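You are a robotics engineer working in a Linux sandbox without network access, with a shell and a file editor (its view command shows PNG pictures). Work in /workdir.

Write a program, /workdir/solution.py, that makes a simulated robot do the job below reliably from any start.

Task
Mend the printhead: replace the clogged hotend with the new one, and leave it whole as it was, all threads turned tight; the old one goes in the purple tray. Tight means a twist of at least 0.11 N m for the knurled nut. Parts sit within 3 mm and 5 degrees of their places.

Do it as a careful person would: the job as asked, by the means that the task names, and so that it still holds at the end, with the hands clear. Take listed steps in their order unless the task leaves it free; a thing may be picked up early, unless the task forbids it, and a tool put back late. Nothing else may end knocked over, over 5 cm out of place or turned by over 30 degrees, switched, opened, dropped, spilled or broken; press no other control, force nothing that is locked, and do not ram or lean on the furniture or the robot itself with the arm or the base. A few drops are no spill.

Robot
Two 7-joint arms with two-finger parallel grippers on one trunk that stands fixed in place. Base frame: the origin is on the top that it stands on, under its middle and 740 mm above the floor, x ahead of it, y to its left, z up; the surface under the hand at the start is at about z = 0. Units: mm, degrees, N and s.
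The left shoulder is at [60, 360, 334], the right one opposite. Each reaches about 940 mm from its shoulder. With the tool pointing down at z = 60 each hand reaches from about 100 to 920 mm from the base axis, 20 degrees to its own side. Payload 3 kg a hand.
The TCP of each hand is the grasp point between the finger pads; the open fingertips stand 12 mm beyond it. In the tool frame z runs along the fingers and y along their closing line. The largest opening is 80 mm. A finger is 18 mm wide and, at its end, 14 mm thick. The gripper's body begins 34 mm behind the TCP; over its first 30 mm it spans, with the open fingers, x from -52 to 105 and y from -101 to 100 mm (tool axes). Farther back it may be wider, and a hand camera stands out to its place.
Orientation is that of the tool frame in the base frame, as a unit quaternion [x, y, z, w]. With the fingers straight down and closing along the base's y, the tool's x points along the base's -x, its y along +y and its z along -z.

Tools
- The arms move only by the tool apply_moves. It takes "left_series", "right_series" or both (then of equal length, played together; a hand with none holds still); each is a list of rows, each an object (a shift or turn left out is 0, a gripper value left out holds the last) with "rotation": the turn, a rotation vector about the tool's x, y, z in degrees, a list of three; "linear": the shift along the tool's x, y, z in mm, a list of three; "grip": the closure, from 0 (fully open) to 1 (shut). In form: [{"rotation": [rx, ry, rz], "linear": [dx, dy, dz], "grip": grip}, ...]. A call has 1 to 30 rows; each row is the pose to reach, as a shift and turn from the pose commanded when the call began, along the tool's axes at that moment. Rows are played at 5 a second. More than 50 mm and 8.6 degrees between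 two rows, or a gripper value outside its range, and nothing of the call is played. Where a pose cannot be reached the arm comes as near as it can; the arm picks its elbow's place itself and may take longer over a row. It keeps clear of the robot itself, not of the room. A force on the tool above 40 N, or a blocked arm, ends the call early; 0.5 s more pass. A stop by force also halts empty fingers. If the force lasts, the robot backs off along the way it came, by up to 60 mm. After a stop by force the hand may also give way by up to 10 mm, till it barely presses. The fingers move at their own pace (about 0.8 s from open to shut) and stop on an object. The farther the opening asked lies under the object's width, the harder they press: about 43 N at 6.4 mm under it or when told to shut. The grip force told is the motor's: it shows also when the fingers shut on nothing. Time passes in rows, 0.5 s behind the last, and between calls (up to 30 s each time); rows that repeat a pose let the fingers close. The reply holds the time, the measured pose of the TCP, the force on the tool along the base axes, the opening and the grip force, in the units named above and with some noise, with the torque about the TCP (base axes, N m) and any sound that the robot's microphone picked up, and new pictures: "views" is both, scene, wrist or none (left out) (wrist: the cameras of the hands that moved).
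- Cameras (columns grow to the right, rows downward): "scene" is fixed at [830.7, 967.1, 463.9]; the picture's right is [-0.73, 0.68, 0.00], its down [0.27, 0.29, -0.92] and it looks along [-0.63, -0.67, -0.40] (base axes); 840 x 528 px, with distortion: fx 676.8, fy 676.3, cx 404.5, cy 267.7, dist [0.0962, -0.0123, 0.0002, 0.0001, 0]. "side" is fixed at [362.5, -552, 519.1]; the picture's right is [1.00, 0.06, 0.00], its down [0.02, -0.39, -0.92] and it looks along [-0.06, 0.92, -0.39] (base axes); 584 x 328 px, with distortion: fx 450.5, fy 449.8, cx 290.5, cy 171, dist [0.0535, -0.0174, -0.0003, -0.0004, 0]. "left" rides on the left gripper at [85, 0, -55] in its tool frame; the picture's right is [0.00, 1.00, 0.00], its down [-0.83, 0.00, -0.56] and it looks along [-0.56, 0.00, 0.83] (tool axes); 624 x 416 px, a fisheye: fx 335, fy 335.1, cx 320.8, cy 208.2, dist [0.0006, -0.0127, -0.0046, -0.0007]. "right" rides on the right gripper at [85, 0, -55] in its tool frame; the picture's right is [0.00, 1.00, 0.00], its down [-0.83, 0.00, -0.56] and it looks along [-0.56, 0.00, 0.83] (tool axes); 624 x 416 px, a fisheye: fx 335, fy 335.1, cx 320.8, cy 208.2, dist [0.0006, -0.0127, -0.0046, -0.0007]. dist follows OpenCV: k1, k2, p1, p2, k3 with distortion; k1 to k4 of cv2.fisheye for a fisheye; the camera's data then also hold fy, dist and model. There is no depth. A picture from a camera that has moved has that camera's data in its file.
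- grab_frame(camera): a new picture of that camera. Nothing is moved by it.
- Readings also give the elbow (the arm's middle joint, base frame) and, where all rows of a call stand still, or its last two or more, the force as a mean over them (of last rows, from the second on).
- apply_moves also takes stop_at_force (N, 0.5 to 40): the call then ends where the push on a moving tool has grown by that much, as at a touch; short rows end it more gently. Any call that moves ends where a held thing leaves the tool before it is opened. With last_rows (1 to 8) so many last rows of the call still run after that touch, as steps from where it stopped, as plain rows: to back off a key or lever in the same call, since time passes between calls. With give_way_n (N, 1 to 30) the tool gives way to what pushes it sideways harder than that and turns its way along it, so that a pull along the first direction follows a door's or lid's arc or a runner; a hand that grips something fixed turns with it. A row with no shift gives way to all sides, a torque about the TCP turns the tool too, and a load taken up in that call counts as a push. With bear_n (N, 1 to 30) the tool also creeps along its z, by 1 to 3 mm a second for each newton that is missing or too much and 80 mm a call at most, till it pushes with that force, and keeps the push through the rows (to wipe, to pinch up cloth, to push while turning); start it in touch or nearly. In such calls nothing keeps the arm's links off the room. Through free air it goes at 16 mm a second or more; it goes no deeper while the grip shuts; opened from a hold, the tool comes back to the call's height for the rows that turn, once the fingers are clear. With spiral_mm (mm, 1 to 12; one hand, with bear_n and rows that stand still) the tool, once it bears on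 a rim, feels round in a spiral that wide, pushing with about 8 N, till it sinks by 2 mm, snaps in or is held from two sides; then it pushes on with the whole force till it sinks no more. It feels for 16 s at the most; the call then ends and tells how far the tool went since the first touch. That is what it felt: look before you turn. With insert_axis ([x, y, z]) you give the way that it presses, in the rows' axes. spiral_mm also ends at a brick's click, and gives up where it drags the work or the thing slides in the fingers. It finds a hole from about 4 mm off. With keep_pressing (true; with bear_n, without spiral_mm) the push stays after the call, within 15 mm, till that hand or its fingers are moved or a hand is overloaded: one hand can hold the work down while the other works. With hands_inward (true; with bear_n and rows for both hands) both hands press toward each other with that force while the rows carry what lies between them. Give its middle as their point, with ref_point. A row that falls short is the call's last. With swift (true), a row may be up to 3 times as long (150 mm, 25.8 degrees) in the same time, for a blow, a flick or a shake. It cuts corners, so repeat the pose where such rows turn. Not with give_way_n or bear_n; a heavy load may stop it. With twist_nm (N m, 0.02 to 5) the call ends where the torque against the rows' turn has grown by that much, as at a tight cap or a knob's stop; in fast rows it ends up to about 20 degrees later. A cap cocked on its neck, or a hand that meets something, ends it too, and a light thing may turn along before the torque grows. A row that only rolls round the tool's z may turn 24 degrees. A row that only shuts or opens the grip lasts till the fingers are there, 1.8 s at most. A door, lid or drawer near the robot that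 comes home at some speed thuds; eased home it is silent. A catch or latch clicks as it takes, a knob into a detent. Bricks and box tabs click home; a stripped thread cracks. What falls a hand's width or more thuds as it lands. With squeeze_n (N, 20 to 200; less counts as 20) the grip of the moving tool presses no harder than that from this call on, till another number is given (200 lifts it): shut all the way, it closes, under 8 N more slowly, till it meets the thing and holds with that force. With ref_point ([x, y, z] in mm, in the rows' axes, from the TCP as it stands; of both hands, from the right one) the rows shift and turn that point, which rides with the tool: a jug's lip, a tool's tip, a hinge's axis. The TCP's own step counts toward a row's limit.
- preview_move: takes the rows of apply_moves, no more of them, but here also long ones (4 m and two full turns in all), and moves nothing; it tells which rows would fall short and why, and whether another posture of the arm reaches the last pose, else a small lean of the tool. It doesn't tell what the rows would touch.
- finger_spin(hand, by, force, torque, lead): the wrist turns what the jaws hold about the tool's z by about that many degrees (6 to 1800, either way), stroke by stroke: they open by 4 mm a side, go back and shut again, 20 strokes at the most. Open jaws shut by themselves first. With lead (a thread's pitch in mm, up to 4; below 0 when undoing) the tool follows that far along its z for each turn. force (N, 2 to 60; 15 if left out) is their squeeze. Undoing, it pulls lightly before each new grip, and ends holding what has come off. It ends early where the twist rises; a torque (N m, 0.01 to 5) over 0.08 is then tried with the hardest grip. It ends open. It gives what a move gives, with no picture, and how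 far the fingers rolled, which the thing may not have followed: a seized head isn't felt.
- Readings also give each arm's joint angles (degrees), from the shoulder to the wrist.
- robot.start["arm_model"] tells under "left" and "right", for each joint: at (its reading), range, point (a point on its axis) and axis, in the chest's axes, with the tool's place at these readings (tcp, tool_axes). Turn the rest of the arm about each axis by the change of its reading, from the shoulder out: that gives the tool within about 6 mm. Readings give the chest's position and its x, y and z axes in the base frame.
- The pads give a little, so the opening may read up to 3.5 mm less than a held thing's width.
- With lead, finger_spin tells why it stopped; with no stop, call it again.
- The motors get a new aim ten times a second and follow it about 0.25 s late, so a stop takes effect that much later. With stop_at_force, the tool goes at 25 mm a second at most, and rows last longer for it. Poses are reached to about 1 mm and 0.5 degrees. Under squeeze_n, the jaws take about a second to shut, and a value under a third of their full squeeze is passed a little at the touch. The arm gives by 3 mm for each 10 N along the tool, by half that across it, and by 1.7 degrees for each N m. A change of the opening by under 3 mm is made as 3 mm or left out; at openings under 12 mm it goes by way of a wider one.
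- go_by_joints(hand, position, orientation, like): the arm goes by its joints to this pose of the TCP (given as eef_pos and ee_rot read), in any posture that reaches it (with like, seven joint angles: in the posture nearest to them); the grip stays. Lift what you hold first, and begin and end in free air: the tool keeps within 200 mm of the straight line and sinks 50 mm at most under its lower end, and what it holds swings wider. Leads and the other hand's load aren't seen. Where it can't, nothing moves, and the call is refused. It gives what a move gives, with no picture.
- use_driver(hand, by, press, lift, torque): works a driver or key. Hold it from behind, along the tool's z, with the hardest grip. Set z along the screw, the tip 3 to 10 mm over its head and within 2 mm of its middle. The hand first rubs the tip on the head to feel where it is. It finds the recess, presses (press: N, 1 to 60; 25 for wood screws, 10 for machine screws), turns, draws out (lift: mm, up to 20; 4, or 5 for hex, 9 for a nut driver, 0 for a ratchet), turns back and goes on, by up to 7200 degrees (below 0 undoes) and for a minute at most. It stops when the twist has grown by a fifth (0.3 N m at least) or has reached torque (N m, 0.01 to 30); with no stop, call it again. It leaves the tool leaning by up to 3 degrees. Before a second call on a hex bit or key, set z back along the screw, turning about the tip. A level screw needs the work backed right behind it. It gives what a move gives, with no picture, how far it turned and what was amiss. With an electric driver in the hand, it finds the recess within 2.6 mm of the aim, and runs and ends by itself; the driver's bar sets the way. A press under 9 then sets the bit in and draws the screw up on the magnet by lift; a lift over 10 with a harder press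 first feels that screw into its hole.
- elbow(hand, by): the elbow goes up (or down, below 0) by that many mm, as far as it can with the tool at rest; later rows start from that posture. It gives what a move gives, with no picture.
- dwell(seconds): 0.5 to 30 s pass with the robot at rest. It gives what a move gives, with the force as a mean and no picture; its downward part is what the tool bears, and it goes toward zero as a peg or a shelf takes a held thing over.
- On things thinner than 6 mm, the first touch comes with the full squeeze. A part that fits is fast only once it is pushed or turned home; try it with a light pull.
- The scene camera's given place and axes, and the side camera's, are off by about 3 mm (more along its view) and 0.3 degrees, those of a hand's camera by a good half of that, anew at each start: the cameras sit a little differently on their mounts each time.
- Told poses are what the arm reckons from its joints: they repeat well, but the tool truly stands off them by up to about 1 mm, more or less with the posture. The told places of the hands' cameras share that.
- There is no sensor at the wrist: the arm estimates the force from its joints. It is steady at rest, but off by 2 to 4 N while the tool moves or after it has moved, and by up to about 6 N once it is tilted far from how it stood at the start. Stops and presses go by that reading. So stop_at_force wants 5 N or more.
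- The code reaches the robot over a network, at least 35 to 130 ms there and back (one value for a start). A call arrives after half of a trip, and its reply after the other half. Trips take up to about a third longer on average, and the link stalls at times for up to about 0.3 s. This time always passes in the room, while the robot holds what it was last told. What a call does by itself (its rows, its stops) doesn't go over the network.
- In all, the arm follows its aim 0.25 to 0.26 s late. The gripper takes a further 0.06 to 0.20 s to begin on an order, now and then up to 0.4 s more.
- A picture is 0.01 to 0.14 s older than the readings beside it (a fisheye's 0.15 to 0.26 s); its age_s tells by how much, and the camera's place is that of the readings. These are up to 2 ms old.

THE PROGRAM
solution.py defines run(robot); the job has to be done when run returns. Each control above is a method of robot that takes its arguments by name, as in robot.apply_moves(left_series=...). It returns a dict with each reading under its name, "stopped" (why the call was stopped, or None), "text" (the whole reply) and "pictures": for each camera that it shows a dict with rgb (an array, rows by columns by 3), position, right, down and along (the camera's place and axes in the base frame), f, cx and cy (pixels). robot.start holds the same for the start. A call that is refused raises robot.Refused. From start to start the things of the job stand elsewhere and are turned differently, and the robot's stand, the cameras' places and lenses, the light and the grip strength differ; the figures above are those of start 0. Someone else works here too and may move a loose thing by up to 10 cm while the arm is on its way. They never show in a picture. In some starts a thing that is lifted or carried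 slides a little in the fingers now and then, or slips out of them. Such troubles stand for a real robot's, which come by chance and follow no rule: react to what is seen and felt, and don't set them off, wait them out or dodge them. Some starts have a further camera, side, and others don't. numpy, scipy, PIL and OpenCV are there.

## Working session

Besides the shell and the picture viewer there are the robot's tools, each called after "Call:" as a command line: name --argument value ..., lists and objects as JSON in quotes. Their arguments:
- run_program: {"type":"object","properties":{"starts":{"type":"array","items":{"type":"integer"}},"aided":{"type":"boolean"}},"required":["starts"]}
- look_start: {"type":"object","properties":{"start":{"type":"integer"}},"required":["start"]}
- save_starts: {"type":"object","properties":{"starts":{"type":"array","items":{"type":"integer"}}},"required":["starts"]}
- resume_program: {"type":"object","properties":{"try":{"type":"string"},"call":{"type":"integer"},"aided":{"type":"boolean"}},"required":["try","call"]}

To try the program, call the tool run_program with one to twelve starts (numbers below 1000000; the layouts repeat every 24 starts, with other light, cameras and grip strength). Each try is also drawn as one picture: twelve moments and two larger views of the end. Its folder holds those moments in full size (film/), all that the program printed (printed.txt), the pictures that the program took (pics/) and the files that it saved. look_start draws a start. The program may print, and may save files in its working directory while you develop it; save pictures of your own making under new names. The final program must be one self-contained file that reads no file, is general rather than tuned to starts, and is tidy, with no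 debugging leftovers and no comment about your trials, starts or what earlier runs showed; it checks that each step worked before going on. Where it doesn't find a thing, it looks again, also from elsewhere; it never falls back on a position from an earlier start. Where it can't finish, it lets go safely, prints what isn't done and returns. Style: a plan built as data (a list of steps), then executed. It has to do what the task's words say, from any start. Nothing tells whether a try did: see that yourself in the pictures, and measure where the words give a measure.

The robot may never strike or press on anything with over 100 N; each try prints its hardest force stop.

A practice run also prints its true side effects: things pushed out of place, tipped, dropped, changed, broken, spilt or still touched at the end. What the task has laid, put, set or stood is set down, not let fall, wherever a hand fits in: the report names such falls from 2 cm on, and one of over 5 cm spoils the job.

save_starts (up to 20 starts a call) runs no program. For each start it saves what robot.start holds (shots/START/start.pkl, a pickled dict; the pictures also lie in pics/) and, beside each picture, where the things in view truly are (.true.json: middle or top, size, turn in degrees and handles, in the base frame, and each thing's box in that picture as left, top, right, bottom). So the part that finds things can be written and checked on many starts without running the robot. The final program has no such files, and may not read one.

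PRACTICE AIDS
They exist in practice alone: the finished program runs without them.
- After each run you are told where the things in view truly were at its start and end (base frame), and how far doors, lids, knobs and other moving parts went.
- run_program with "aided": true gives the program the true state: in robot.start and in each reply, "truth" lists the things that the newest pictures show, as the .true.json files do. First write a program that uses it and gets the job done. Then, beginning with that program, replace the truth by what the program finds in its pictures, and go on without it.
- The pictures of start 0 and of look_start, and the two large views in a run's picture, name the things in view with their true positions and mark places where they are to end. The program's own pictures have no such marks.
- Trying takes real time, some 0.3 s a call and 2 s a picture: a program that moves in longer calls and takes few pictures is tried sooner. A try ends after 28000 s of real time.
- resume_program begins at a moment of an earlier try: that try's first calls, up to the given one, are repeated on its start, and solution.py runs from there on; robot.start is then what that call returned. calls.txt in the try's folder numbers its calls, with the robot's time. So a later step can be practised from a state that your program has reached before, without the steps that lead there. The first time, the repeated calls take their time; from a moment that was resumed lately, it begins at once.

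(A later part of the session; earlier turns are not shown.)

```bash
cd /workdir; cat src/i_eyes.py
```

```text
# ------------------------------------------------------------------------------ finding things

RECOGNISED = .36  # the least agreement between a shape's edges and a picture
COLOURED, PLAIN = .33, .45  # the least agreement with a thing's colours, and one that leaves little doubt


class Eyes:
    """Keeps what is known about the things' places in line with the pictures."""

    def __init__(self, things):
        self.things, self.head, self.tray = list(things.values()), things['carriage'], things['tray']
        self.table, self.false_leads = 0., []

    def whole(self, thing):
        """A thing's shape, with all that sits on it."""
        shape = thing.shape
        for part in self.things:
            if part.holder is thing:
                shape = shape.joined(part.shape.placed(part.offset))
        return shape

    def match(self, view, thing, guess, spans, slack, shape=None):
        """Lay a thing on a picture, within `spans` of a guess: (how well it agrees, its pose)."""
        hand = view.blinds
        view.blinds = hand + [(other.shape, other.place) for other in self.things
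                              if other not in (thing, thing.holder) and not other.lost
                              and not (shape and other.holder is thing) and norm((other.place - guess)[:2, 3]) < 200]
        turnable = np.array([1, 1, 1, 1, 1, thing.period > 0])
        place, score = snap([view], shape or thing.shape, guess, turnable * spans)
        place, share = fit([view], shape or thing.shape, place, turnable * slack)
        view.blinds = hand
        return min(score, share), place

    def floor(self, thing):
        """The height at which a thing lies flat where it is."""
        in_tray = thing.seat is not None and self.tray.distance(thing.place[:3, 3] * [1, 1, 0] + 14 * UP) < -7
        return self.table + TRAY_FLOOR * in_tray

    def landings(self, views, thing, middle, span, step):
        """Where a fallen thing may lie, as (score, pose): between the other things, in the tray or on the head."""
        others = [other for other in self.things if other is not thing and not other.lost]
        between = [view.without([solid.placed(other.place) for other in others for solid in other.shape.solids]
                                + stand().solids) for view in views]
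        found = [lead for side in thing.sides for lead in search(between, side, middle, span, step)]
        for bed, floors in ((self.tray, [TRAY_FLOOR]), (self.head, range(13, int(thing.seat[2, 3]) + 35, 11))):
            found += [(score, place) for side in thing.sides for floor in floors
                      for score, place in search(views, side, bed.place[:3, 3], 105, step, floor)
                      if bed.distance(place[:3, 3] * [1, 1, 0] + 6 * UP) < 0]
        if self.head.distance(middle * [1, 1, 0] + 6 * UP) < 0:
            found.append((PLAIN, self.head.place @ thing.seat))
        return found

    def sightings(self, views, thing, middle, span, least=COLOURED):
        """Places within `span` of a point where a thing's colours show, the likeliest first."""
        step = np.clip(max(thing.radius / 12, span / 200), 2, 6)
        if thing.lost and thing.fallen:
            found = self.landings(views, thing, middle, span, step)
        else:
            taken = [other for other in self.things if other is not thing and not (other.holder or other.lost)]
            found = [(score, place) for score, place
                     in search(views, thing.side._replace(shape=self.whole(thing)), middle, span, step)
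                     if all(other.distance(place[:3, 3] + 5 * UP) > 3 for other in taken)]
        return [raised(place, self.table) for score, place in sorted(found, key=lambda lead: -lead[0]) if score >= least
                and sum(lead is thing and norm((there - place)[:2, 3]) < 15 for lead, there in self.false_leads) < 2]

    def spot(self, views, thing, middle, span, least=COLOURED):
        """Find a thing roughly, from afar; tells whether it was seen."""
        places = self.sightings(views, thing, middle, span, least)
        if places:
            thing.put(places[0])
        return bool(places)

    def miss(self, thing, words):
        """Give up the place where a thing was thought to be; returns the trouble to raise."""
        self.false_leads.append((thing, thing.place))
        thing.lose()
        return Trouble(words)

    def locate(self, view, thing, doubt):
        """Find a thing exactly, on the table right below; `doubt` is how far the camera may be off in height.

        Returns the pose at which it appears, which is above or under the table by the camera's error.
        """
        def best(guesses):
            trials = [self.match(view, thing, raised(guess, z), (5, 5, 0, 0, 0, 8), (2, 2, doubt, 0, 0, 2), shape)
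                      for guess in guesses for z in ((0, -3, 3, -6, 6) if doubt > 1 else (0,))]
            return max([(quality, place), *trials], key=lambda pair: pair[0])

        shape, floor = self.whole(thing), self.floor(thing)
        known = level(thing.place, floor)
        quality, place = 0, known
        quality, place = best([known])
        if quality < .7:
            turns = (0, 90) if thing.period == 180 else (0,)
            sighted = self.sightings([view], thing, known[:3, 3], 150)
            quality, place = best(there @ pose(rz=turn) for there in sighted for turn in turns)
        if quality < .5:
            quality, place = best(pose(*8 * way) @ known for way in circle(np.arange(0, 360, 60)))
        if quality < .7:
            quality, place = best([level(place, floor)])
        if quality < RECOGNISED:
            raise self.miss(thing, f'the {thing.name} is not where it was')
        turn = wrap(yaw_of(place) - yaw_of(known), thing.period) if thing.period else 0
        along = (view.tool @ view.mount)[:3, 2]
        thing.put(pose(*place[:3, 3] + (floor - place[2, 3]) / along[2] * along, rz=yaw_of(known) + turn))
        return place

    def identify(self, view, thing, doubt):
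        """See on which side a fallen thing lies; tells whether it lies flat, or else in its seat on the head."""
        middle, floor, trials = thing.place[:3, 3], self.floor(thing), []
        if norm((self.head.place @ thing.seat)[:2, 3] - middle[:2]) < 40:
            thing.lay(thing.upright)
            if self.follow_part(view, thing, 1.3 * RECOGNISED):
                return True
        for side in thing.sides:
            thing.lay(side)
            places, yaws, scores = colour_scores([view], side, middle, 36, 2, floor - self.table)
            for yaw, layer in zip(yaws, scores):
                guess = pose(*places.reshape(-1, 3)[layer.argmax(), :2], floor, rz=yaw)
                trials.append((*self.match(view, thing, guess, (6, 6, 0, 0, 0, 6), (2, 2, doubt, 0, 0, 2)), side))
        quality, place, side = max(trials, key=lambda trial: trial[0])
        thing.lay(side)
        if quality > 1.2 * RECOGNISED:
            thing.put(level(place, floor))
        return quality > 1.2 * RECOGNISED

    def estimate(self, views, thing):
        """Find a fallen thing that is propped up on something, by its colours as seen from several sides."""
        trials = [(*search(views, side, thing.place[:3, 3], 36, 2, floor)[0], side)
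                  for side in thing.sides for floor in range(1, int(thing.seat[2, 3]) + 40, 4)]
        score, place, side = max(trials, key=lambda trial: trial[0])
        if score < PLAIN:
            raise self.miss(thing, f'the {thing.name} is not where it seemed to be')
        thing.lay(side)
        thing.put(raised(place, self.table))

    def follow_head(self, view):
        """Take note of the small shifts that the head makes when it is worked on."""
        before = self.head.place
        quality, place = self.match(view, self.head, before, (3, 3, 0, 0, 0, 2), (1.5, 1.5, 0, 0, 0, 1.5))
        if quality > 1.4 * RECOGNISED:
            self.head.put(place)
        else:
            self.locate(view, self.head, 0)
        if np.abs(motion(before, self.head.place)).max() > 8:
            raise Trouble('the head has moved')

    def follow_load(self, view, thing):
        """Measure how a thing sits in the fingers; tells whether it sits well enough to go on the head."""
        if thing.period:
            near = self.match(view, thing, thing.place, (0, 3, 3, 0, 0, 0), (.5, 2, 2, 2, 0, 1))
            wide = self.match(view, thing, thing.place, (0, 8, 8, 16, 0, 0), (.5, 2, 2, 3, 0, 1))
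            quality, place = wide if wide[0] > near[0] + .15 else near
        else:
            quality, place = self.match(view, thing, thing.place, (0, 6, 0, 0, 0, 0), (.5, 1, .2, 0, 0, 0))
        if quality < .8 * RECOGNISED:
            return False
        thing.put(place, thing.holder)
        x, _, z = thing.offset[:3, 3]
        upright = thing.offset[2, 2] < -np.cos(np.radians(3))
        return upright and abs(z - thing.grip_height) < 4 and (thing.period or abs(x) < 1.8)

    def follow_part(self, view, thing, least=RECOGNISED):
        """Measure how a part sits on the head; tells whether it was seen there."""
        if 'hotend' in thing.name:
            spans, slack = (1.5, 4, 6, 0, 0, 0), (1, 2, 1.5, 2, 0, 2)
        else:
            spans, slack = (0, 0, 8, 0, 0, 0), np.array([.5, .5, 2, 1, 1, .5]) * [1, 1, 1, *[thing.period > 0] * 3]
        quality, place = self.match(view, thing, self.head.place @ raised(thing.seat, 3), spans, slack)
        if quality > least:
            thing.put(place, self.head)
        return quality > least

    def calibrate(self, arm, views, places):
        """From views of the head at several rolls, and where each put it: the camera's place, and the head's."""
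        known = np.vstack([np.c_[np.eye(3), -(view.tool @ view.mount)[:3, :3]] / .3 for view in views])
        seen = np.hstack([place[:3, 3] for place in places]) / .3
        prior = np.diag([0, 0, 1 / .7, 1 / 2, 1 / 2, 1 / 3.5])
        head, shift = np.linalg.lstsq(np.r_[known, prior], np.r_[seen, np.zeros(6)], rcond=None)[0].reshape(2, 3)
        for view in views:
            view.mount = view.mount @ pose(*shift)
        slack = 2, 2, .6, 0, 0, 2, 1.5, 1.5, 2, .2, .2, .2
        place, share = fit(views, self.whole(self.head), pose(*head, rz=yaw_of(places[0])), slack)
        if share < 1.4 * RECOGNISED:
            raise Trouble('the views of the head do not agree')
        self.head.put(place)
        arm.mount, arm.doubt, self.table = views[0].mount, .5, place[2, 3]
```

```bash
cd /workdir; cat src/j_job.py
```

```text
# ------------------------------------------------------------------------------------- the job

# A way to take a thing: the tool's pose on it, after the thing has been turned by `skew` about its z.
Hold = namedtuple('Hold', 'cost arm grasp skew width')

# Bearing, distance and pitch of the views that cover the table.
SURVEY = {'left': ((45, 470, 35), (0, 560, 25), (-50, 450, 40)),
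          'right': ((25, 520, 25), (-15, 620, 25), (-55, 450, 40))}
AHEAD = np.array([400., 0., 0.])  # the middle of what the hands can reach
PALM_ON_STUD = 71  # a TCP height on the head that the palm lets it reach everywhere
LEANS = (0, -10, 10, -20, 20, -35, 35, 50)
RELAY = 3.5  # what it costs to set a thing down on the way and take it anew
SLIDE = 8  # what it costs to slide the head there and back


def opening_for(thing, hold):
    return min(hold.width + 14 + abs(hold.skew) * (thing.period > 0 and abs(hold.skew) < 90) / 2, 80)


class Mover:
    """Takes the hands to the things, and the things to their places on the table."""

    def __init__(self, robot):
        self.robot, self.things = robot, make_things()
        self.head, self.tray = self.things['carriage'], self.things['tray']
        self.arms = [Arm(robot, 'left'), Arm(robot, 'right')]
        self.planner, self.eyes = Planner(list(self.things.values()), self.arms), Eyes(self.things)
        self.shifts = itertools.cycle((0, 20, -12))

    def travel(self, arm, goal):
        """Take an arm to a posture; the other one makes room first."""
        for other in self.arms:
            if other is not arm and goal is not arm.rest and np.abs(other.joints - other.rest).max() > 40:
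                self.travel(other, other.rest)
        arm.rise()
        arm.refused.clear()
        for _ in range(4):
            way = self.planner.route(arm, goal)
            if way is None:
                break
            if all(arm.swing(joints) for joints in way):
                return
            if np.abs(arm.joints - goal).max() < 20:
                break
        arm.awkward.append(goal)
        raise Trouble(f'the {arm.hand} arm finds no way')

    def touched(self, thing, tool):
        """What the hand may come close to when it takes or leaves a thing at this pose."""
        return [thing] + [other for other in (self.head, self.tray)
                          if other.distance(tool[:3, 3] * [1, 1, 0] + 14 * UP) < -7]

    def reach(self, arm, thing, tool, opening=None):
        touching = self.touched(thing, tool)
        opening = opening or (arm.opening if arm.load else thing.width) + 12
        return self.planner.reach(arm, tool, opening, touching, OVER_STUDS if self.head in touching else 70)

    def approach(self, arm, thing, tool, opening=None):
        """Bring a hand over the pose at which it is to take or leave a thing."""
        if arm.load:
            arm.rise()
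        above = raised(tool, arm.aim[2, 3] - tool[2, 3])
        reach = self.reach(arm, thing, tool, opening)
        if reach.joints is None:
            raise Trouble(f'the {arm.hand} hand does not get at the {thing.name}')
        if np.abs(motion(arm.aim, above)).max() > 12 or np.abs(arm.joints - reach.joints).max() > 45:
            self.travel(arm, reach.joints)
        way = line(arm.aim, tool, 40)
        if arm.reachable(way) < len(way):
            arm.awkward.append(reach.joints)
            self.planner.blocked.append(tool)
            raise Trouble(f'the {arm.hand} hand does not get down to the {thing.name}')

    def survey(self):
        """Pictures of the whole table from high up, each time from somewhat other places."""
        shift, views = next(self.shifts), []
        for arm in self.arms:
            for bearing, distance, pitch in SURVEY[arm.hand]:
                self.travel(arm, outlook(arm.hand, bearing + shift, distance, 430, pitch))
                views.append(arm.look())
        return views

    def find(self, thing):
        """Look for a thing round the place where it was, from several sides, and then all over the table."""
        middle, views = thing.place[:3, 3], []
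        options = [(cost + arm.doubt, arm, joints) for arm in self.arms if not arm.load
                   for cost, joints in self.planner.viewpoints(arm, middle)]
        for _, arm, joints in sorted(options, key=lambda option: option[0])[:3]:
            self.travel(arm, joints)
            views.append(arm.look(80))
        if views and self.eyes.spot(views, thing, middle, 260, PLAIN):
            return
        if not self.eyes.spot(views + self.survey(), thing, AHEAD, 800):
            self.eyes.false_leads.clear()
            raise Trouble(f'the {thing.name} is nowhere to be seen')

    def holds(self, thing, leans=LEANS, tilts=(0, -14, 14)):
        """The ways in which a thing may be taken from the table; long things turn into line between the fingers."""
        turns, skews = (0, 180), (0, -20, 20, -40, 40) if 'hotend' in thing.name else (0,)
        if not thing.period:
            turns, skews = (0,), range(0, 360, 30)
        holds = []
        for number, (turn, y, width) in enumerate(thing.grips):
            for about, lean, tilt in itertools.product(turns, leans, tilts):
                grasp = thing.grasp(turn + about, y, lean, tilt)
                cost = number / 2 + about / 200 + (abs(lean) + abs(tilt)) / 10
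                holds += [Hold(cost + abs(skew) * (thing.period > 0) / 10, arm, grasp, skew, width)
                          for arm in self.arms for skew in skews]
        return holds

    def square_holds(self, thing, arms):
        """The ways in which these arms may hold a thing for the work on the head."""
        turns, skews = ((0, 180), (0,)) if thing.period else ((0,), range(0, 360, 30))
        return [Hold(turn / 200, arm, thing.square_grasp(turn), skew, thing.width)
                for arm, turn, skew in itertools.product(arms, turns, skews)]

    def hold_cost(self, thing, place, hold):
        tool, opening = place @ pose(rz=hold.skew) @ hold.grasp, opening_for(thing, hold)
        cost, hand = self.reach(hold.arm, thing, tool, opening).cost, hand_balls(opening)
        for bed in self.touched(thing, tool)[1:]:
            if bed not in (thing, thing.holder):
                gaps = bed.shape.distance(carry(inv(bed.place) @ tool, hand[:, :3])) - hand[:, 3]
                cost += np.maximum(2 - gaps, 0).sum() / 3
        return cost

    def best_hold(self, thing, place, holds):
        return cheapest(holds, lambda *way: self.hold_cost(thing, place, Hold(0, *way)))

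    def hover(self, thing, hold):
        """Bring the open hand close over a thing, and take a picture."""
        tool = thing.place @ pose(rz=hold.skew) @ hold.grasp
        self.approach(hold.arm, thing, tool, opening_for(thing, hold))
        lowest = OVER_STUDS if self.head in self.touched(thing, tool) else 52
        hold.arm.move(raised(tool, max(lowest - tool[2, 3], 38)), opening=opening_for(thing, hold))
        return hold.arm.look()

    def visit(self, thing, holds, limit=np.inf):
        """See exactly where a thing lies, from a hand that can take it; returns the hold, if any is in reach."""
        for _ in range(4):
            expected = thing.place
            cost, hold = self.best_hold(thing, expected, holds)
            if cost >= limit:
                return None
            self.eyes.locate(self.hover(thing, hold), thing, hold.arm.doubt)
            shift = np.abs(motion(expected, thing.place)).max()
            if shift < 4 or shift < 12 and self.hold_cost(thing, thing.place, hold) < cost + 1:
                return hold
        raise Trouble(f'the {thing.name} does not keep still')

    def straddle(self, arm, thing, tool, lowest=0.):
        """Go down with the open fingers on both sides of a thing, at least to `lowest` if not to the pose."""
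        arm.move(raised(tool, arm.aim[2, 3] - tool[2, 3]))
        if arm.feel(tool, 9) and arm.aim[2, 3] > max(tool[2, 3] + 3, lowest):
            self.planner.blocked.append(tool)
            raise Trouble(f'the fingers do not get round the {thing.name}')

    def close_on(self, arm, thing, place, width):
        """Grip a thing, which thereby comes to lie at `place`."""
        arm.grip(width - (4 if thing.period else 3))
        if arm.squeeze < 6 or abs(arm.opening - width + 1) > 3:
            arm.grip(width + 10)
            self.planner.blocked.append(arm.aim)
            raise Trouble(f'the fingers have not got the {thing.name}')
        thing.put(place, arm)
        arm.load = thing

    def let_go(self, thing, holder=None):
        arm, thing.holder.load = thing.holder, None
        thing.put(thing.place if holder else level(thing.place, self.eyes.floor(thing)), holder)
        arm.grip(arm.opening + 10)

    def pick(self, thing, holds, limit=np.inf):
        """Take a thing from the table with one of these holds; returns it, if any was in reach."""
        hold = self.visit(thing, holds, limit)
        if hold:
            place = thing.place @ pose(rz=hold.skew)
            self.straddle(hold.arm, thing, place @ hold.grasp)
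            self.close_on(hold.arm, thing, place, hold.width)
        return hold

    def take(self, thing, holds):
        """Get a thing into a hand with one of these holds, moving it to a better place first if that pays."""
        if thing.holder not in self.arms:
            others = self.holds(thing)
            relayed = RELAY + min(hold.cost for hold in holds) + self.best_hold(thing, thing.place, others)[0]
            hold = self.pick(thing, holds, relayed)
            if hold:
                return hold
            if not self.pick(thing, others):
                raise Trouble(f'no hand gets at the {thing.name}')
        self.set_down(thing, holds)
        hold = self.pick(thing, holds)
        if not hold:
            raise Trouble(f'no hand can take the {thing.name} the right way')
        return hold

    def lower(self, thing, place):
        """Lower the held thing until it rests at a place."""
        arm, tool = thing.holder, place @ inv(thing.offset)
        arm.move(raised(tool, arm.aim[2, 3] - tool[2, 3]))
        arm.move(raised(tool, min(32, arm.aim[2, 3] - tool[2, 3])))
        if arm.feel(raised(tool, -.5), 8) and arm.aim[2, 3] > tool[2, 3] + 12:
            raise Trouble(f'something is under the {thing.name}')

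    def set_down(self, thing, holds=()):
        """Put the held thing on a bare spot of the table, where one of these `holds` can take it again."""
        arm, grasp = thing.holder, inv(thing.offset)

        def price(place):
            cost = self.reach(arm, thing, place @ grasp).cost
            return cost + self.best_hold(thing, place, holds)[0] - least if holds and cost < np.inf else cost

        least = min([hold.cost for hold in holds], default=0)
        takers = [hold.arm for hold in holds if hold.cost == least][:1]
        options = [(cost + abs(wrap(turn)) / 300, level(spot @ pose(rz=yaw_of(thing.place) + turn), self.eyes.table))
                   for cost, spot in self.planner.spots(thing, self.head.place[:3, 3], {arm, *takers})
                   for turn in range(0, 360, 45)]
        option = cheapest(options, price)[1]
        if option is None:
            raise Trouble(f'there is no room for the {thing.name} on the table')
        self.approach(arm, thing, option[1] @ grasp)
        self.lower(thing, option[1])
        self.let_go(thing)
        arm.move(raised(arm.aim, 38))
        if not thing.fallen:
            self.eyes.locate(arm.look(), thing, arm.doubt)

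    def bring(self, thing, places, holds):
        """Carry a thing over one of these places, setting it down on the way if its hold has to change."""
        def best_place(arm, grasp):
            return cheapest([(0, place) for place in places], lambda place: self.reach(arm, thing, place @ grasp).cost)

        grasps = {(hold.arm, hold.grasp.tobytes()): hold.grasp for hold in holds}
        costs = {key: best_place(key[0], grasp)[0] for key, grasp in grasps.items()}
        holds = [hold._replace(cost=hold.cost + costs[hold.arm, hold.grasp.tobytes()]) for hold in holds]
        relayed = RELAY + min(hold.cost for hold in holds)
        if thing.holder not in self.arms or best_place(thing.holder, inv(thing.offset))[0] >= relayed:
            self.take(thing, holds)
        option = best_place(thing.holder, inv(thing.offset))[1]
        if option is None:
            self.set_down(thing)
            raise Trouble(f'the {thing.name} cannot be brought to its place')
        self.approach(thing.holder, thing, option[1] @ inv(thing.offset))
        return option[1]

    # ---- things that have fallen

    def inspect(self, thing):
        """Look closely at a fallen thing, from up to three sides; tells whether it lies flat or in its seat."""
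        views, turns = [], []
        for _ in range(3):
            holds = [Hold(abs(lean) / 10 + arm.doubt + sum(max(100 - abs(wrap(turn - other)), 0) / 10 for other in turns),
                          arm, raised(thing.grasp(0, 0, lean), 20), turn, 50)
                     for arm in self.arms for turn in range(0, 360, 30) for lean in LEANS]
            hold = cheapest(holds, lambda arm, grasp, turn, _: self.reach(
                arm, thing, thing.place @ pose(rz=turn) @ grasp, 80).cost)[1]
            if hold is None:
                raise self.eyes.miss(thing, f'no hand gets at the {thing.name}')
            views.append(self.hover(thing, hold))
            turns.append(hold.skew)
            if self.eyes.identify(views[-1], thing, hold.arm.doubt):
                return True
        self.eyes.estimate(views, thing)
        return False

    def rescue(self, thing):
        """Lift a thing off whatever it is propped up on."""
        hold = self.best_hold(thing, thing.place, [hold for hold in self.holds(thing) if not hold.skew])[1]
        if hold is None:
            raise self.eyes.miss(thing, f'no hand gets at the {thing.name}')
        arm, tool, opening = hold.arm, thing.place @ hold.grasp, min(hold.width + 20, 80)
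        self.approach(arm, thing, tool, opening)
        arm.grip(opening)
        self.straddle(arm, thing, tool, tool[2, 3] + 14)
        self.close_on(arm, thing, thing.place, hold.width)
        if arm.feel(raised(arm.aim, 30), 16, 0):
            self.let_go(thing)
            raise self.eyes.miss(thing, f'the {thing.name} is caught')

    def feel_block(self, hotend):
        """Tell by the width of its heater block whether a hotend lies upright, which hardly shows in a picture."""
        arm = self.take(hotend, [hold for hold in self.holds(hotend) if hold.width == BLOCK_GRIP[2]]).arm
        hotend.lay(hotend.sides[arm.opening > BLOCK_GRIP[2] + .5])
        self.let_go(hotend)
        arm.rise()

    def examine(self, thing):
        """Find a thing that is lost; if it may have fallen, get it to lie flat, and see on which side."""
        for _ in range(4):
            if thing.lost:
                self.find(thing)
            if thing.holder is self.head or not thing.fallen:
                return
            if thing.holder:
                self.set_down(thing)
            if not self.inspect(thing):
                self.rescue(thing)
            elif not thing.holder:
                if thing.name == 'new hotend':
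                    self.feel_block(thing)
                thing.fallen = False
        raise Trouble(f'the {thing.name} does not lie flat')

    def tip_back(self, thing):
        """Give a thing a quarter turn: take it with the hand leaning one way, and leave it leaning the other."""
        def grasps():
            more = 10 * (thing.height > 40)
            return [[thing.grasp(turn + about, y, lean) for lean in (55 + more, -25 - more)[::way]]
                    for about, way in ((0, 1), (180, -1))]

        turn, y, width = thing.grips[-1]
        hold = self.take(thing, [Hold(0, arm, grasp, skew, width) for grasp, _ in grasps()
                                 for arm in self.arms for skew in range(0, 360, thing.period or 30)])
        way = [np.allclose(grasp, hold.grasp) for grasp, _ in grasps()].index(True)
        thing.lay(thing.sides[thing.sides.index(thing.side) - 1])
        thing.offset, thing.fallen = inv(grasps()[way][1]), True
        self.set_down(thing)

    def stand_up(self, thing):
        """See to it that a thing is in a hand or on the table, the right way up."""
        for _ in range(4):
            self.examine(thing)
            if thing.holder is self.head:
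                raise Trouble(f'the {thing.name} has fallen onto the head')
            if thing.side is thing.upright:
                return
            self.tip_back(thing)
        raise Trouble(f'the {thing.name} does not stand up')
```

```bash
cd /workdir; cat src/k_steps.py
```

```text
class Job(Mover):
    """The steps of the repair. Each can be begun again, from whatever state a trouble has left."""

    def __init__(self, robot):
        super().__init__(robot)
        self.team, self.worker, self.home, self.attempt = [], None, None, 0

    # ---- getting ready

    def look_round(self, _):
        """Find the head, the tray and the new hotend, and what else stands on the table."""
        views = self.survey()
        loose = [self.head, self.tray, self.things['new hotend']]
        for part in self.things.values():
            if part not in loose:
                part.holder, part.offset = self.head, part.seat
        for thing in loose:
            if not self.eyes.spot(views, thing, AHEAD, 800):
                raise Trouble(f'the {thing.name} is nowhere to be seen')
        for part in self.things.values():
            part.lost = False
        solids = [solid.placed(thing.place) for thing in loose for solid in thing.bulk.solids]
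        for view in views:
            self.planner.room.add(view, solids)
        self.planner.room.settle(solids)

    def work_costs(self, arm):
        """How awkward each part on the head is for an arm; a nut wants room for the hand all round."""
        parts = [part for part in self.things.values() if part.holder is self.head]
        costs = [[hold.cost + self.hold_cost(part, part.place, hold) for hold in self.square_holds(part, [arm])]
                 for part in parts]
        return [min(some) if part.period else (min(some) + np.minimum(some, 8).mean()) / 2
                for part, some in zip(parts, costs)]

    def sliding_holds(self, goal):
        """The holds on the head's motor, each with what it costs to get to a pose with it."""
        holds = [Hold(-lean / 10, arm, self.head.square_grasp(0) @ pose(ry=lean), 0, self.head.width)
                 for arm in self.arms for lean in (0, -15, -30)]
        return [hold._replace(cost=hold.cost + self.hold_cost(self.head, goal, hold)) for hold in holds]

    def slide_head(self, goal):
        """Take the head by its motor and slide it over the table."""
        head = self.head
        hold = self.visit(head, self.sliding_holds(goal))
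        if hold is None:
            raise Trouble('no hand can slide the head')
        arm, place = hold.arm, head.place
        self.home = place if self.home is None else self.home
        self.straddle(arm, head, place @ hold.grasp)
        self.close_on(arm, head, place, hold.width)
        try:
            way = line(arm.aim, level(goal, place[2, 3]) @ inv(place) @ arm.aim, 6)
            arm.play([(tool, None) for tool in way[:arm.reachable(way[:30])]])
        finally:
            if head.holder:
                self.let_go(head)
        arm.rise()
        self.eyes.locate(arm.look(), head, arm.doubt)
        if norm((head.place - goal)[:2, 3]) > 25:
            raise Trouble('the head has not slid far enough')

    def make_room(self, head):
        """Slide the head a little way, if the hands get at it much better there."""
        def price(goal):
            head.put(goal)
            cost = min(sum(self.work_costs(arm)) for arm in self.arms)
            head.put(start)
            return cost + (0 if goal is start else self.best_hold(head, start, self.sliding_holds(goal))[0] / 4)

        if head.lost:
            self.find(head)
        start = head.place
        goals = [(SLIDE + far / 40, pose(*far * way) @ start)
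                 for far in (40, 80, 120) for way in circle(np.arange(0, 360, 30))]
        option = cheapest([(0, start)] + [goal for goal in goals if self.planner.can_slide(head, goal[1])], price)[1]
        if option and option[1] is not start:
            self.slide_head(option[1])

    def put_back(self, head):
        if head.lost:
            self.find(head)
        if self.home is not None and norm((head.place - self.home)[:2, 3]) > 25:
            self.slide_head(self.home)

    def measure_head(self, head):
        """Choose the hands for the work on the head, and measure the head with their cameras."""
        if head.lost:
            self.find(head)
        costs = np.array([self.work_costs(arm) for arm in self.arms])
        team = min([0, 1], [0], [1], key=lambda team: costs[team].min(0).sum() + 15 * len(team))
        self.team = [self.arms[k] for k in team]
        for arm in self.team:
            self.calibrate(arm)

    def calibrate(self, arm):
        """Look at the head with the hand rolled in different ways."""
        head = self.head
        views, places, turns = [], [], []
        for _ in range(4):
            tools = {turn: head.place @ pose(z=OVER_STUDS, rz=turn - 90) @ pose(ry=180) for turn in range(0, 360, 30)}
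            options = [(abs(wrap(turn)) / 180 + sum(max(110 - abs(wrap(turn - other)), 0) / 8 for other in turns), turn)
                       for turn in tools if turn not in turns]
            option = cheapest(options, lambda turn: self.reach(arm, head, tools[turn]).cost)[1]
            if option:
                self.travel(arm, self.reach(arm, head, tools[option[1]]).joints)
                views.append(arm.look(60))
                places.append(self.eyes.locate(views[-1], head, 3))
                turns.append(option[1])
        if len(views) < 2:
            raise Trouble('no hand gets at the head')
        self.eyes.calibrate(arm, views, places)

    # ---- work on the head

    def over(self, thing, skew=0.):
        """Bring the open hand over a part on the head and look; returns the tool's pose on the part."""
        if self.head.lost:
            self.find(self.head)
        hold = self.best_hold(thing, thing.place, self.square_holds(thing, self.team))[1]
        if hold is None:
            raise Trouble(f'no hand gets at the {thing.name}')
        self.worker, grasp = hold.arm, pose(rz=hold.skew + skew) @ hold.grasp
        self.approach(self.worker, thing, thing.place @ grasp)
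        tool = thing.place @ grasp
        self.worker.move(raised(tool, self.eyes.table + OVER_STUDS - tool[2, 3]))
        self.eyes.follow_head(self.worker.look(thing.width + (8 if thing.width < 30 else 12)))
        return level(thing.place, thing.place[2, 3]) @ grasp

    def unseat(self, thing):
        """Take a part straight up from the head, if it is there."""
        self.examine(thing)
        if thing.holder is not self.head:
            return
        skew = (3.5, 5, 2)[self.attempt % 3] if 'hotend' in thing.name else 0
        tool, arm = self.over(thing, skew), self.worker
        self.straddle(arm, thing, tool, self.eyes.table + PALM_ON_STUD)
        self.close_on(arm, thing, thing.place @ pose(rz=skew), thing.width)
        if arm.feel(raised(arm.aim, min(self.eyes.table + STUD_TOP + 3 - thing.place[2, 3], 60)), 16, 0):
            self.let_go(thing, self.head)
            raise Trouble(f'the {thing.name} is stuck on the head')
        arm.rise()

    def aligned(self, thing, z, nudge=(0, 0)):
        """The upright pose of the tool that holds a part over its seat, with its underside at height `z`."""
        arm = thing.holder
        seat = self.head.place @ pose(*thing.seat[:2, 3] + nudge, z)
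        tool = level(arm.aim, 0) @ pose(ry=180)
        if thing.period:
            tool = pose(rz=yaw_of(seat) - yaw_of(tool @ thing.offset)) @ tool
        return pose(*(seat - tool @ thing.offset)[:3, 3]) @ tool

    def check_load(self, view, thing):
        """Set a part down, to take it anew, if it has shifted in the fingers."""
        if not self.eyes.follow_load(view, thing):
            thing.fallen = True
            self.set_down(thing)
            raise Trouble(f'the {thing.name} sat askew in the fingers')

    def thread_on(self, thing, depth):
        """Bring a part to the head and lower it over the studs, until its underside is at `depth`."""
        if self.head.lost:
            self.find(self.head)
        self.stand_up(thing)
        seats = [self.head.place @ thing.seat @ pose(rz=turn) for turn in ((0,) if thing.period else range(0, 360, 30))]
        self.bring(thing, seats, self.square_holds(thing, self.team))
        arm = self.worker = thing.holder
        entry = max(STUD_TOP - 12, depth)
        for nudge in ((0, 0), (0, 0), (0, 1), (0, -1), (1, 0), (-1, 0)):
            arm.move(self.aligned(thing, STUD_TOP + 10), 10)
            view = arm.look()
            self.check_load(view, thing)
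            self.eyes.follow_head(view)
            arm.move(self.aligned(thing, STUD_TOP + 3, nudge), 4)
            arm.feel(self.aligned(thing, entry, nudge), 12)
            if thing.place[2, 3] - self.eyes.table < entry + 2.5:
                break
        else:
            raise Trouble(f'the {thing.name} does not go over the studs')
        if entry > depth:
            goal = self.aligned(thing, depth, nudge)
            arm.feel(goal, 12)
            if arm.aim[2, 3] > max(goal[2, 3] + 2.5, self.eyes.table + PALM_ON_STUD):
                raise Trouble(f'the {thing.name} does not go down')

    def seated(self, thing):
        """Look whether a part sits in its place on the head."""
        arm = self.worker
        arm.move(raised(arm.aim, self.eyes.table + OVER_STUDS - 7 - arm.aim[2, 3]))
        for shift in (0, 20):
            arm.move(arm.aim @ pose(shift))
            view = arm.look(max(thing.width + 9, 40))
            self.eyes.follow_head(view)
            if self.eyes.follow_part(view, thing):
                miss = motion(thing.seat, thing.offset)
                return norm(miss[:3]) < 2.8 and norm(miss[3:5]) < 4
        return False

    # ---- nuts

    def roll_range(self):
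        """How far the hand can roll from where it is, both ways; rolling up tightens."""
        arm, ends = self.worker, []
        for way in (-1, 1):
            rolls, sense = way * np.arange(12, 265, 12), way * MIRROR[arm.hand][1]
            joints = arm.joints + np.outer(sense * np.abs(rolls), np.eye(7)[6])
            free = (sense * (joints[:, 6] + 45) < 132) & (self.planner.sweep(arm, joints, [self.head]) > 8)
            tools = [arm.aim @ pose(rz=roll) for roll in rolls[:np.cumprod(free).sum()]]
            ends.append(12 * way * arm.reachable(tools) if tools else 0)
        if ends[1] - ends[0] < 48:
            arm.awkward.append(arm.joints)
            raise Trouble('the hand has no room to turn')
        return ends

    def strokes(self, nut, way):
        """Turn a nut, stroke by stroke; after each, with the nut still gripped, yields its height over its seat."""
        arm, (start, end) = self.worker, self.roll_range()[::way]
        axis, roll = arm.aim, 0
        while True:
            back, forth = (np.linspace(a, b, int(np.ceil(abs(b - a) / 24)) + 1) for a, b in ((roll, start), (start, end)))
            height = (nut.offset - nut.seat)[2, 3]
            grip = nut.width - (5 if height < .3 else 3)
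            arm.play([(axis @ pose(rz=angle), nut.width + 7) for angle in back]
                     + [(axis @ pose(z=(angle - start) * PITCH / 360, rz=angle), grip) for angle in forth])
            if arm.squeeze < 4:
                nut.lose()
                raise Trouble(f'the {nut.name} is not on its stud')
            rise = (start - end) * PITCH / 360
            axis, roll, nut.offset = raised(axis, rise), end, raised(nut.offset, rise)
            yield height + rise

    def comes_off(self, nut):
        """Pull lightly at the gripped nut; if it comes off, the hand keeps it."""
        arm, before = self.worker, self.worker.aim
        place = level(before, nut.place[2, 3]) @ pose(rz=90)
        if arm.feel(raised(before, 10), 7, 10):
            arm.move(before)
            return False
        nut.put(arm.place @ inv(before) @ place, arm)
        arm.load = nut
        return True

    # ---- the steps

    def undo(self, nut):
        self.examine(nut)
        if nut.holder is self.head:
            tool = self.over(nut)
            self.straddle(self.worker, nut, tool)
            for height in self.strokes(nut, -1):
                if height > THREAD and self.comes_off(nut):
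                    break
                if height > THREAD + 2:
                    nut.offset = raised(nut.offset, -2)
                    raise Trouble(f'the {nut.name} does not come off')
        if nut.holder:
            self.set_down(nut)

    def take_off(self, thing):
        self.unseat(thing)
        if thing.holder:
            self.set_down(thing)

    def discard(self, thing):
        self.unseat(thing)
        if self.tray.lost:
            self.find(self.tray)
        expected = self.tray.place
        places = [expected @ pose(z=TRAY_FLOOR, rz=turn) for turn in range(0, 360, 30)]
        place = self.bring(thing, places, self.holds(thing, (0,), (0,)))
        arm = thing.holder
        self.eyes.locate(arm.look(), self.tray, arm.doubt)
        shift = (self.tray.place - expected)[:3, 3]
        if norm(shift) > 20:
            raise Trouble('the tray has moved')
        self.lower(thing, pose(*shift[:2]) @ place)
        self.let_go(thing, self.tray)
        arm.move(raised(arm.aim, 38))
        if self.eyes.match(arm.look(), thing, thing.place, (8, 8, 0, 0, 0, 12), (2, 2, 3, 0, 0, 2))[0] < .7 * RECOGNISED:
            thing.lose()
            raise Trouble(f'the {thing.name} is not in the tray')

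    def put_on(self, thing):
        self.unseat(thing)
        self.thread_on(thing, thing.seat[2, 3])
        self.let_go(thing, self.head)
        thing.offset = thing.seat
        if not self.seated(thing):
            raise Trouble(f'the {thing.name} does not sit in its place')

    def fasten(self, nut):
        self.examine(nut)
        if nut.holder is self.head:
            tool = self.over(nut)
            self.straddle(self.worker, nut, tool)
        else:
            self.thread_on(nut, nut.seat[2, 3] + THREAD)
            self.check_load(self.worker.look(), nut)
            self.let_go(nut, self.head)
            nut.offset = raised(nut.seat, THREAD)
            tool = level(self.worker.aim, 0) @ pose(ry=180)
            self.worker.move(pose(*(nut.place - tool)[:3, 3] + nut.grip_height * UP) @ tool)
        arm, caught = self.worker, False
        for height in self.strokes(nut, 1):
            if not caught and height < THREAD - 1:
                if self.comes_off(nut):
                    raise Trouble(f'the {nut.name} has not caught the thread')
                caught = True
            if height < -.9:
                break
        nut.offset = nut.seat
        arm.grip(nut.width + 7)
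        tight = any(arm.tighten(TIGHT) for _ in range(3))
        if not (self.seated(nut) and tight):
            nut.offset = raised(nut.seat, max((nut.offset - nut.seat)[2, 3], 0))
            raise Trouble(f'the {nut.name} is not tight')

    def withdraw(self, _):
        for arm in self.arms:
            if np.abs(arm.joints - arm.rest).max() > 40:
                self.travel(arm, arm.rest)

    # ---- troubles

    def back_off(self):
        """After a trouble: open an empty hand a little, and go up."""
        for arm in self.arms:
            if not arm.load and arm.squeeze > 4:
                arm.grip(min(arm.opening + 9, 80))
            arm.rise()

    def empty_hands(self, _):
        self.back_off()
        for arm in self.arms:
            if arm.load:
                self.set_down(arm.load)

    def give_up(self):
        """Leave everything at rest, with the hands clear."""
        perform(self, Job.empty_hands, 'carriage', 'set down what the hands hold')
        perform(self, Job.withdraw, 'carriage', 'take the hands away')


TIGHT = .14  # N m, with a margin over the 0.11 that is asked for
ATTEMPTS = 8

PLAN = [
    (Job.look_round, 'carriage', 'find the things'),
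    (Job.make_room, 'carriage', 'get the head into easy reach'),
    (Job.measure_head, 'carriage', 'measure the head'),
    (Job.undo, 'front nut', 'undo the front nut'),
    (Job.undo, 'rear nut', 'undo the rear nut'),
    (Job.take_off, 'grille', 'take off the grille'),
    (Job.take_off, 'fan', 'take off the fan'),
    (Job.take_off, 'shroud', 'take off the shroud'),
    (Job.take_off, 'duct', 'take off the cooling duct'),
    (Job.take_off, 'clamp', 'take off the neck clamp'),
    (Job.discard, 'old hotend', 'put the clogged hotend in the purple tray'),
    (Job.put_on, 'new hotend', 'put in the new hotend'),
    (Job.put_on, 'clamp', 'put on the neck clamp'),
    (Job.put_on, 'duct', 'put on the cooling duct'),
    (Job.put_on, 'shroud', 'put on the shroud'),
    (Job.put_on, 'fan', 'put on the fan'),
    (Job.put_on, 'grille', 'put on the grille'),
    (Job.fasten, 'rear nut', 'turn the rear nut tight'),
    (Job.fasten, 'front nut', 'turn the front nut tight'),
    (Job.put_back, 'carriage', 'leave the head where it stood'),
    (Job.withdraw, 'carriage', 'take the hands away'),
]


def perform(job, step, name, words):
    """Do one step of the plan, beginning it again after a trouble; tells whether it is done."""
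    for job.attempt in range(ATTEMPTS):
        try:
            if job.attempt:
                job.back_off()
            step(job, job.things[name])
            return True
        except Exception as trouble:
            print(f'Trying to {words}: {trouble}')
    return False


def run(robot):
    job = Job(robot)
    for number, step in enumerate(PLAN):
        if not perform(job, *step):
            job.give_up()
            print('Not done:', '; '.join(words for _, _, words in PLAN[number:]))
            return
    print('The printhead is mended.')
```

```bash
cd /workdir/dev; cat harness.py ed.py build.sh ts.py; cat all.sh bg.sh mk.sh
```

```text
# ======== development harness
import os, pickle, time, traceback, builtins
np.set_printoptions(precision=2, suppress=True, linewidth=220)
LOG = open('log.txt', 'a')
def log(*a): builtins.print(*a, file=LOG, flush=True)
def print(*a): log('!!!', *a); builtins.print(*a)
TRUE = {'carriage': ('head carriage', 24), 'new hotend': ('new hotend', -3.5), 'old hotend': ('clogged hotend', -3.5), 'clamp': ('neck clamp', 0), 'duct': ('cooling duct', -9),
        'shroud': ('fan shroud', 0), 'fan': ('head fan', 0), 'grille': ('fan grille', 0), 'rear nut': ('knurled nut', 0), 'front nut': ('knurled nut', 0), 'tray': ('purple tray', 0)}
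class Spy:
    def __init__(s, robot):
        s.r, s.Refused, s.start, s.n, s.t, s.truth, s.job, s.pic, s.last = robot, robot.Refused, robot.start, 0, time.time(), [], None, 0, robot.start
    def __getattr__(s, name):
        def call(**k):
            t0 = time.time(); cpu = t0 - s.t
            hand = k.get('hand') or k.get('camera') or [a for a in k if a.endswith('series')][0][:-7]
            who = '<'.join([f.name for f in traceback.extract_stack()[:-1] if f.name not in ('play', '<genexpr>', 'run', 'perform', '<module>')][:-4:-1])
            try: rep = getattr(s.r, name)(**k)
            except s.Refused as e:
                log('   REFUSED', who, np.round(k.get('like', [])), str(e)[:300]); s.t = time.time(); raise
            s.n += 1; s.t = time.time()
            if name == 'preview_move':
                if 'fall short' in rep['text']: log('   PREVIEW', who, len(k[hand + '_series']), rep['text'][:400].replace('\n', ' '))
                return rep
            arm = s.job.arms[hand == 'right']
            if name == 'grab_frame':
                s.pic += 1; s.truth = rep.get('truth') or []
                pickle.dump(dict(pic=rep['pictures'][hand], p=arm.place[:3, 3], R=arm.place[:3, :3], w=arm.opening, q=arm.joints, truth=rep.get('truth'), mount=arm.mount, state=state(s.job)), open('shot_%d.pkl' % s.pic, 'wb'))
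                log('      pic', s.pic, who); return rep
            s.last = rep
            extra = [l[:200] for l in rep['text'].split('\n') if not l.startswith(('left_', 'right_', 'chest', 'clock', 'hardest', 'stops so', 'right joints', 'left joints'))]
            q = np.array(rep[hand + '_joint angles']); T = pose(*rep[hand + '_eef_pos']); T[:3, :3] = Rotation.from_quat(rep[hand + '_ee_rot']).as_matrix()
            if name == 'apply_moves': r = k[hand + '_series']; m = motion(arm.aim @ pose(*r[-1]['linear'], *r[-1]['rotation']), T); more = 'n%d e%s' % (len(r), m[:3].round(1)) + (' rot%s' % m[3:].round(1) if norm(m[3:]) > 1 else '')
            elif name == 'go_by_joints': d = q - k['like']; more = 'e%s' % (T[:3, 3] - k['position']).round(1) + (' dq%s' % d.round() if np.abs(d).max() > 3 else '')
            else: more = ''
            log('%3d %5.1f %2.0f+%2.0fs %s %s' % (s.n, rep['clock'], cpu, s.t - t0, hand[0], who), T[:3, 3].round(1), more, 'F', np.round(rep[hand + '_contact_force']).astype(int), 'w', rep[hand + '_grip_width'], rep[hand + '_grip_force'], q.round().astype(int), *extra)
            return rep
        return call
def state(job):
    name = lambda h: None if h is None else getattr(h, 'name', None) or h.hand
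    return dict(things={n: (name(t.holder), t.offset, t.lost, t.fallen, [k for k, x in enumerate(t.sides) if x is t.side]) for n, t in job.things.items()}, table=job.eyes.table, home=job.home, team=[a.hand for a in job.team], worker=name(job.worker),
                arms={a.hand: (a.mount, a.doubt, a.aim, a.hover, name(a.load), a.awkward) for a in job.arms})
def restore(job, st, room=None):
    by = {**job.things, **{a.hand: a for a in job.arms}, None: None}
    for n, (h, o, l, *more) in st['things'].items():
        t = job.things[n]; t.holder, t.offset, t.lost = by[h], o, l
        if more: t.fallen = more[0]; t.lay(t.sides[(more[1] or [0])[0]])
    job.home = st.get('home')
    job.eyes.table, job.team, job.worker = st['table'], [by[h] for h in st['team']], by[st['worker']]
    for h, v in st['arms'].items(): a = by[h]; a.mount, a.doubt, a.aim, a.hover, load, a.awkward = v; a.load = by[load]
    if room: job.planner.room.bare = room[0]; job.planner.room.fill(room[1])
def vs_truth(thing, place):
    name, off = TRUE[thing.name]; c = carry(place, [0, off, 0])
    ts = [t for t in SPY.truth if t['name'] == name and 'centre' in t]
    if not ts: return ''
    t = min(ts, key=lambda t: norm(c[:2] - t['centre'][:2]))
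    return 'true d%s dz %.1f dyaw %.1f tilt %s' % ((c[:2] - t['centre'][:2]).round(1), place[2, 3] - t['foot_top_z'][0], wrap(yaw_of(place) - t['yaw'], thing.period or 1e-9), t['tilt'])
_match, _sightings, _calibrate = Eyes.match, Eyes.sightings, Eyes.calibrate
def match(self, view, thing, guess, spans, slack, shape=None):
    q, place = _match(self, view, thing, guess, spans, slack, shape)
    if traceback.extract_stack()[-2].name == 'identify': return q, place
    log('        match', traceback.extract_stack()[-2].name, thing.name, 'q %.2f' % q, motion(guess, place), vs_truth(thing, place)); return q, place
def sightings(self, views, thing, *a):
    out = _sightings(self, views, thing, *a); log('        sightings', thing.name, [(p[:3, 3].round().tolist(), round(yaw_of(p))) for p in out[:4]]); return out
def calibrate(self, arm, views, places):
    _calibrate(self, arm, views, places); log('        calibrated', arm.hand, motion(CAMERA, arm.mount), 'table %.2f' % self.table, vs_truth(self.head, self.head.place))
_identify = Eyes.identify
def identify(self, view, thing, doubt):
    ok = None
    try: ok = _identify(self, view, thing, doubt); return ok
    finally: log('        identified', ok, thing.name, 'side', [k for k, x in enumerate(thing.sides) if x is thing.side], 'yaw %.0f' % yaw_of(thing.place), vs_truth(thing, thing.place))
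Eyes.match, Eyes.sightings, Eyes.calibrate, Eyes.identify = match, sightings, calibrate, identify
def run(robot):
    global SPY
    SPY = Spy(robot); job = SPY.job = Job(SPY); first = 0; t0 = time.time()
    if RESUME:
        first = RESUME[1]; restore(job, pickle.load(open('../%s/state_%d.pkl' % RESUME[:2], 'rb')), pickle.load(open('../%s/room.pkl' % RESUME[0], 'rb')))
    plan = PLAN[:STOP]
    for number, step in list(enumerate(plan))[first:]:
        pickle.dump(state(job), open('state_%d.pkl' % number, 'wb')); pickle.dump((job.planner.room.bare, job.planner.room.heights), open('room.pkl', 'wb'))
        log('==== step', number, step[2], 'after call', SPY.n, 'clock', SPY.last['clock'], 'real %.0f' % (time.time() - t0))
        try: ok = perform(job, *step)
        except Exception: log(traceback.format_exc()); builtins.print(traceback.format_exc()[-600:]); return
        if not ok: print('FAILED at', number, step[2]); return
    pickle.dump(state(job), open('state_%d.pkl' % len(plan), 'wb'))
    if EXTRA: EXTRA(job)
    print('finished, real %.0f s, clock %.0f' % (time.time() - t0, SPY.last['clock']))
RESUME, STOP, EXTRA = None, 99, None
def sub(f,a,b,n=1):
    p='/workdir/src/'+f; s=open(p).read(); assert s.count(a)>=1,(f,a); assert n==0 or s.count(a)==n,(f,a,s.count(a)); open(p,'w').write(s.replace(a,b))
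def cut(f,a,b,new):
    """replace from the start of a up to (not including) b"""
    p='/workdir/src/'+f; s=open(p).read(); assert s.count(a)==1,(f,a,s.count(a)); i=s.index(a); j=s.index(b,i+1) if b else len(s); open(p,'w').write(s[:i]+new+s[j:])
#!/bin/bash
# build.sh            -> final program;  build.sh 'python settings' -> with harness
cd /workdir; cat src/[a-z]_*.py > solution.py
if [ -n "$1" ]; then cat dev/harness.py >> solution.py; printf '%s\n' "$1" >> solution.py; fi
python3 -c "import ast;ast.parse(open('/workdir/solution.py').read())" && wc -l solution.py
"""test set: saved shots with truth and the program's state"""
from lib import *
import re
TRUE = {'carriage': ('head carriage', 24), 'new hotend': ('new hotend', -3.5), 'old hotend': ('clogged hotend', -3.5), 'clamp': ('neck clamp', 0), 'duct': ('cooling duct', -9),
        'shroud': ('fan shroud', 0), 'fan': ('head fan', 0), 'grille': ('fan grille', 0), 'rear nut': ('knurled nut', 0), 'front nut': ('knurled nut', 0), 'tray': ('purple tray', 0)}
class FakeArm:
    def __init__(s,hand,place): s.hand,s.place=hand,place
def index(runs='0[12]*'):
    out=[]
    for d in sorted(glob.glob('/workdir/runs/%s_start*'%runs)):
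        if not os.path.exists(d+'/log.txt'): continue
        step=''
        for l in open(d+'/log.txt'):
            if l.startswith('===='): step=l.split(' after')[0][5:].strip()
            m=re.match(r'\s+pic (\d+) (\S+)',l)
            if m: out.append((d.split('/')[-1],int(m[1]),m[2],step))
    return out
def load(run,n):
    s=shot(run,n); th=make_things(); eyes=Eyes(th); st=s.get('state')
    if not st or not s['truth']: return None
    T=np.eye(4); T[:3,:3]=s['R']; T[:3,3]=s['p']; by={**th,None:None,'left':FakeArm('left',T),'right':FakeArm('right',T)}
    for k,(h,o,l,*more) in st['things'].items(): t=th[k]; t.holder,t.offset,t.lost=by[h],o,l or o is None
    eyes.table=st['table']; doubt=3. if np.allclose(s['mount'],CAMERA) else .5
    return s,view(s,s['mount']),th,eyes,doubt
def true(s,name,near=None):
    nm,off=TRUE[name]; ts=[t for t in s['truth'] if t['name']==nm and 'centre' in t]
    if not ts: return None
    t=min(ts,key=lambda t:0 if near is None else norm(near[:2,3]-t['centre'][:2]))
    return pose(*t['centre'][:2],t['foot_top_z'][0],rz=t['yaw'])@pose(0,-off),t['tilt']
if __name__=='__main__':
    from collections import Counter
    I=index(); print(len(I),Counter(r[:3] for r,*_ in I)); print(Counter(w for _,_,w,_ in I).most_common(30))
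#!/bin/bash
# usage: all.sh "layouts A" "layouts B" [opts]
cd /workdir/dev; A=$1; B=$2; shift 2
export OMP_NUM_THREADS=1 OPENBLAS_NUM_THREADS=1
python3 -u mock.py $A "$@" > /tmp/a.txt 2>&1 &
python3 -u mock.py $B "$@" > /tmp/b.txt 2>&1; wait; cat /tmp/a.txt /tmp/b.txt
#!/bin/bash
# background mock on all layouts, one core
cd /workdir/dev; export OMP_NUM_THREADS=1 OPENBLAS_NUM_THREADS=1
out=$1; shift
nohup nice -n 15 python3 -u mock.py "$@" -v > /tmp/mk/$out.txt 2>&1 &
#!/bin/bash
cd /workdir; (cat src/[a-d]_*.py; sed -e 's/^def unit.*//' -e 's/^def dot.*//' dev/kin.py; cat dev/xb.py dev/$1.py) > solution.py; python3 -c "import ast;ast.parse(open('/workdir/solution.py').read())" && echo built
```

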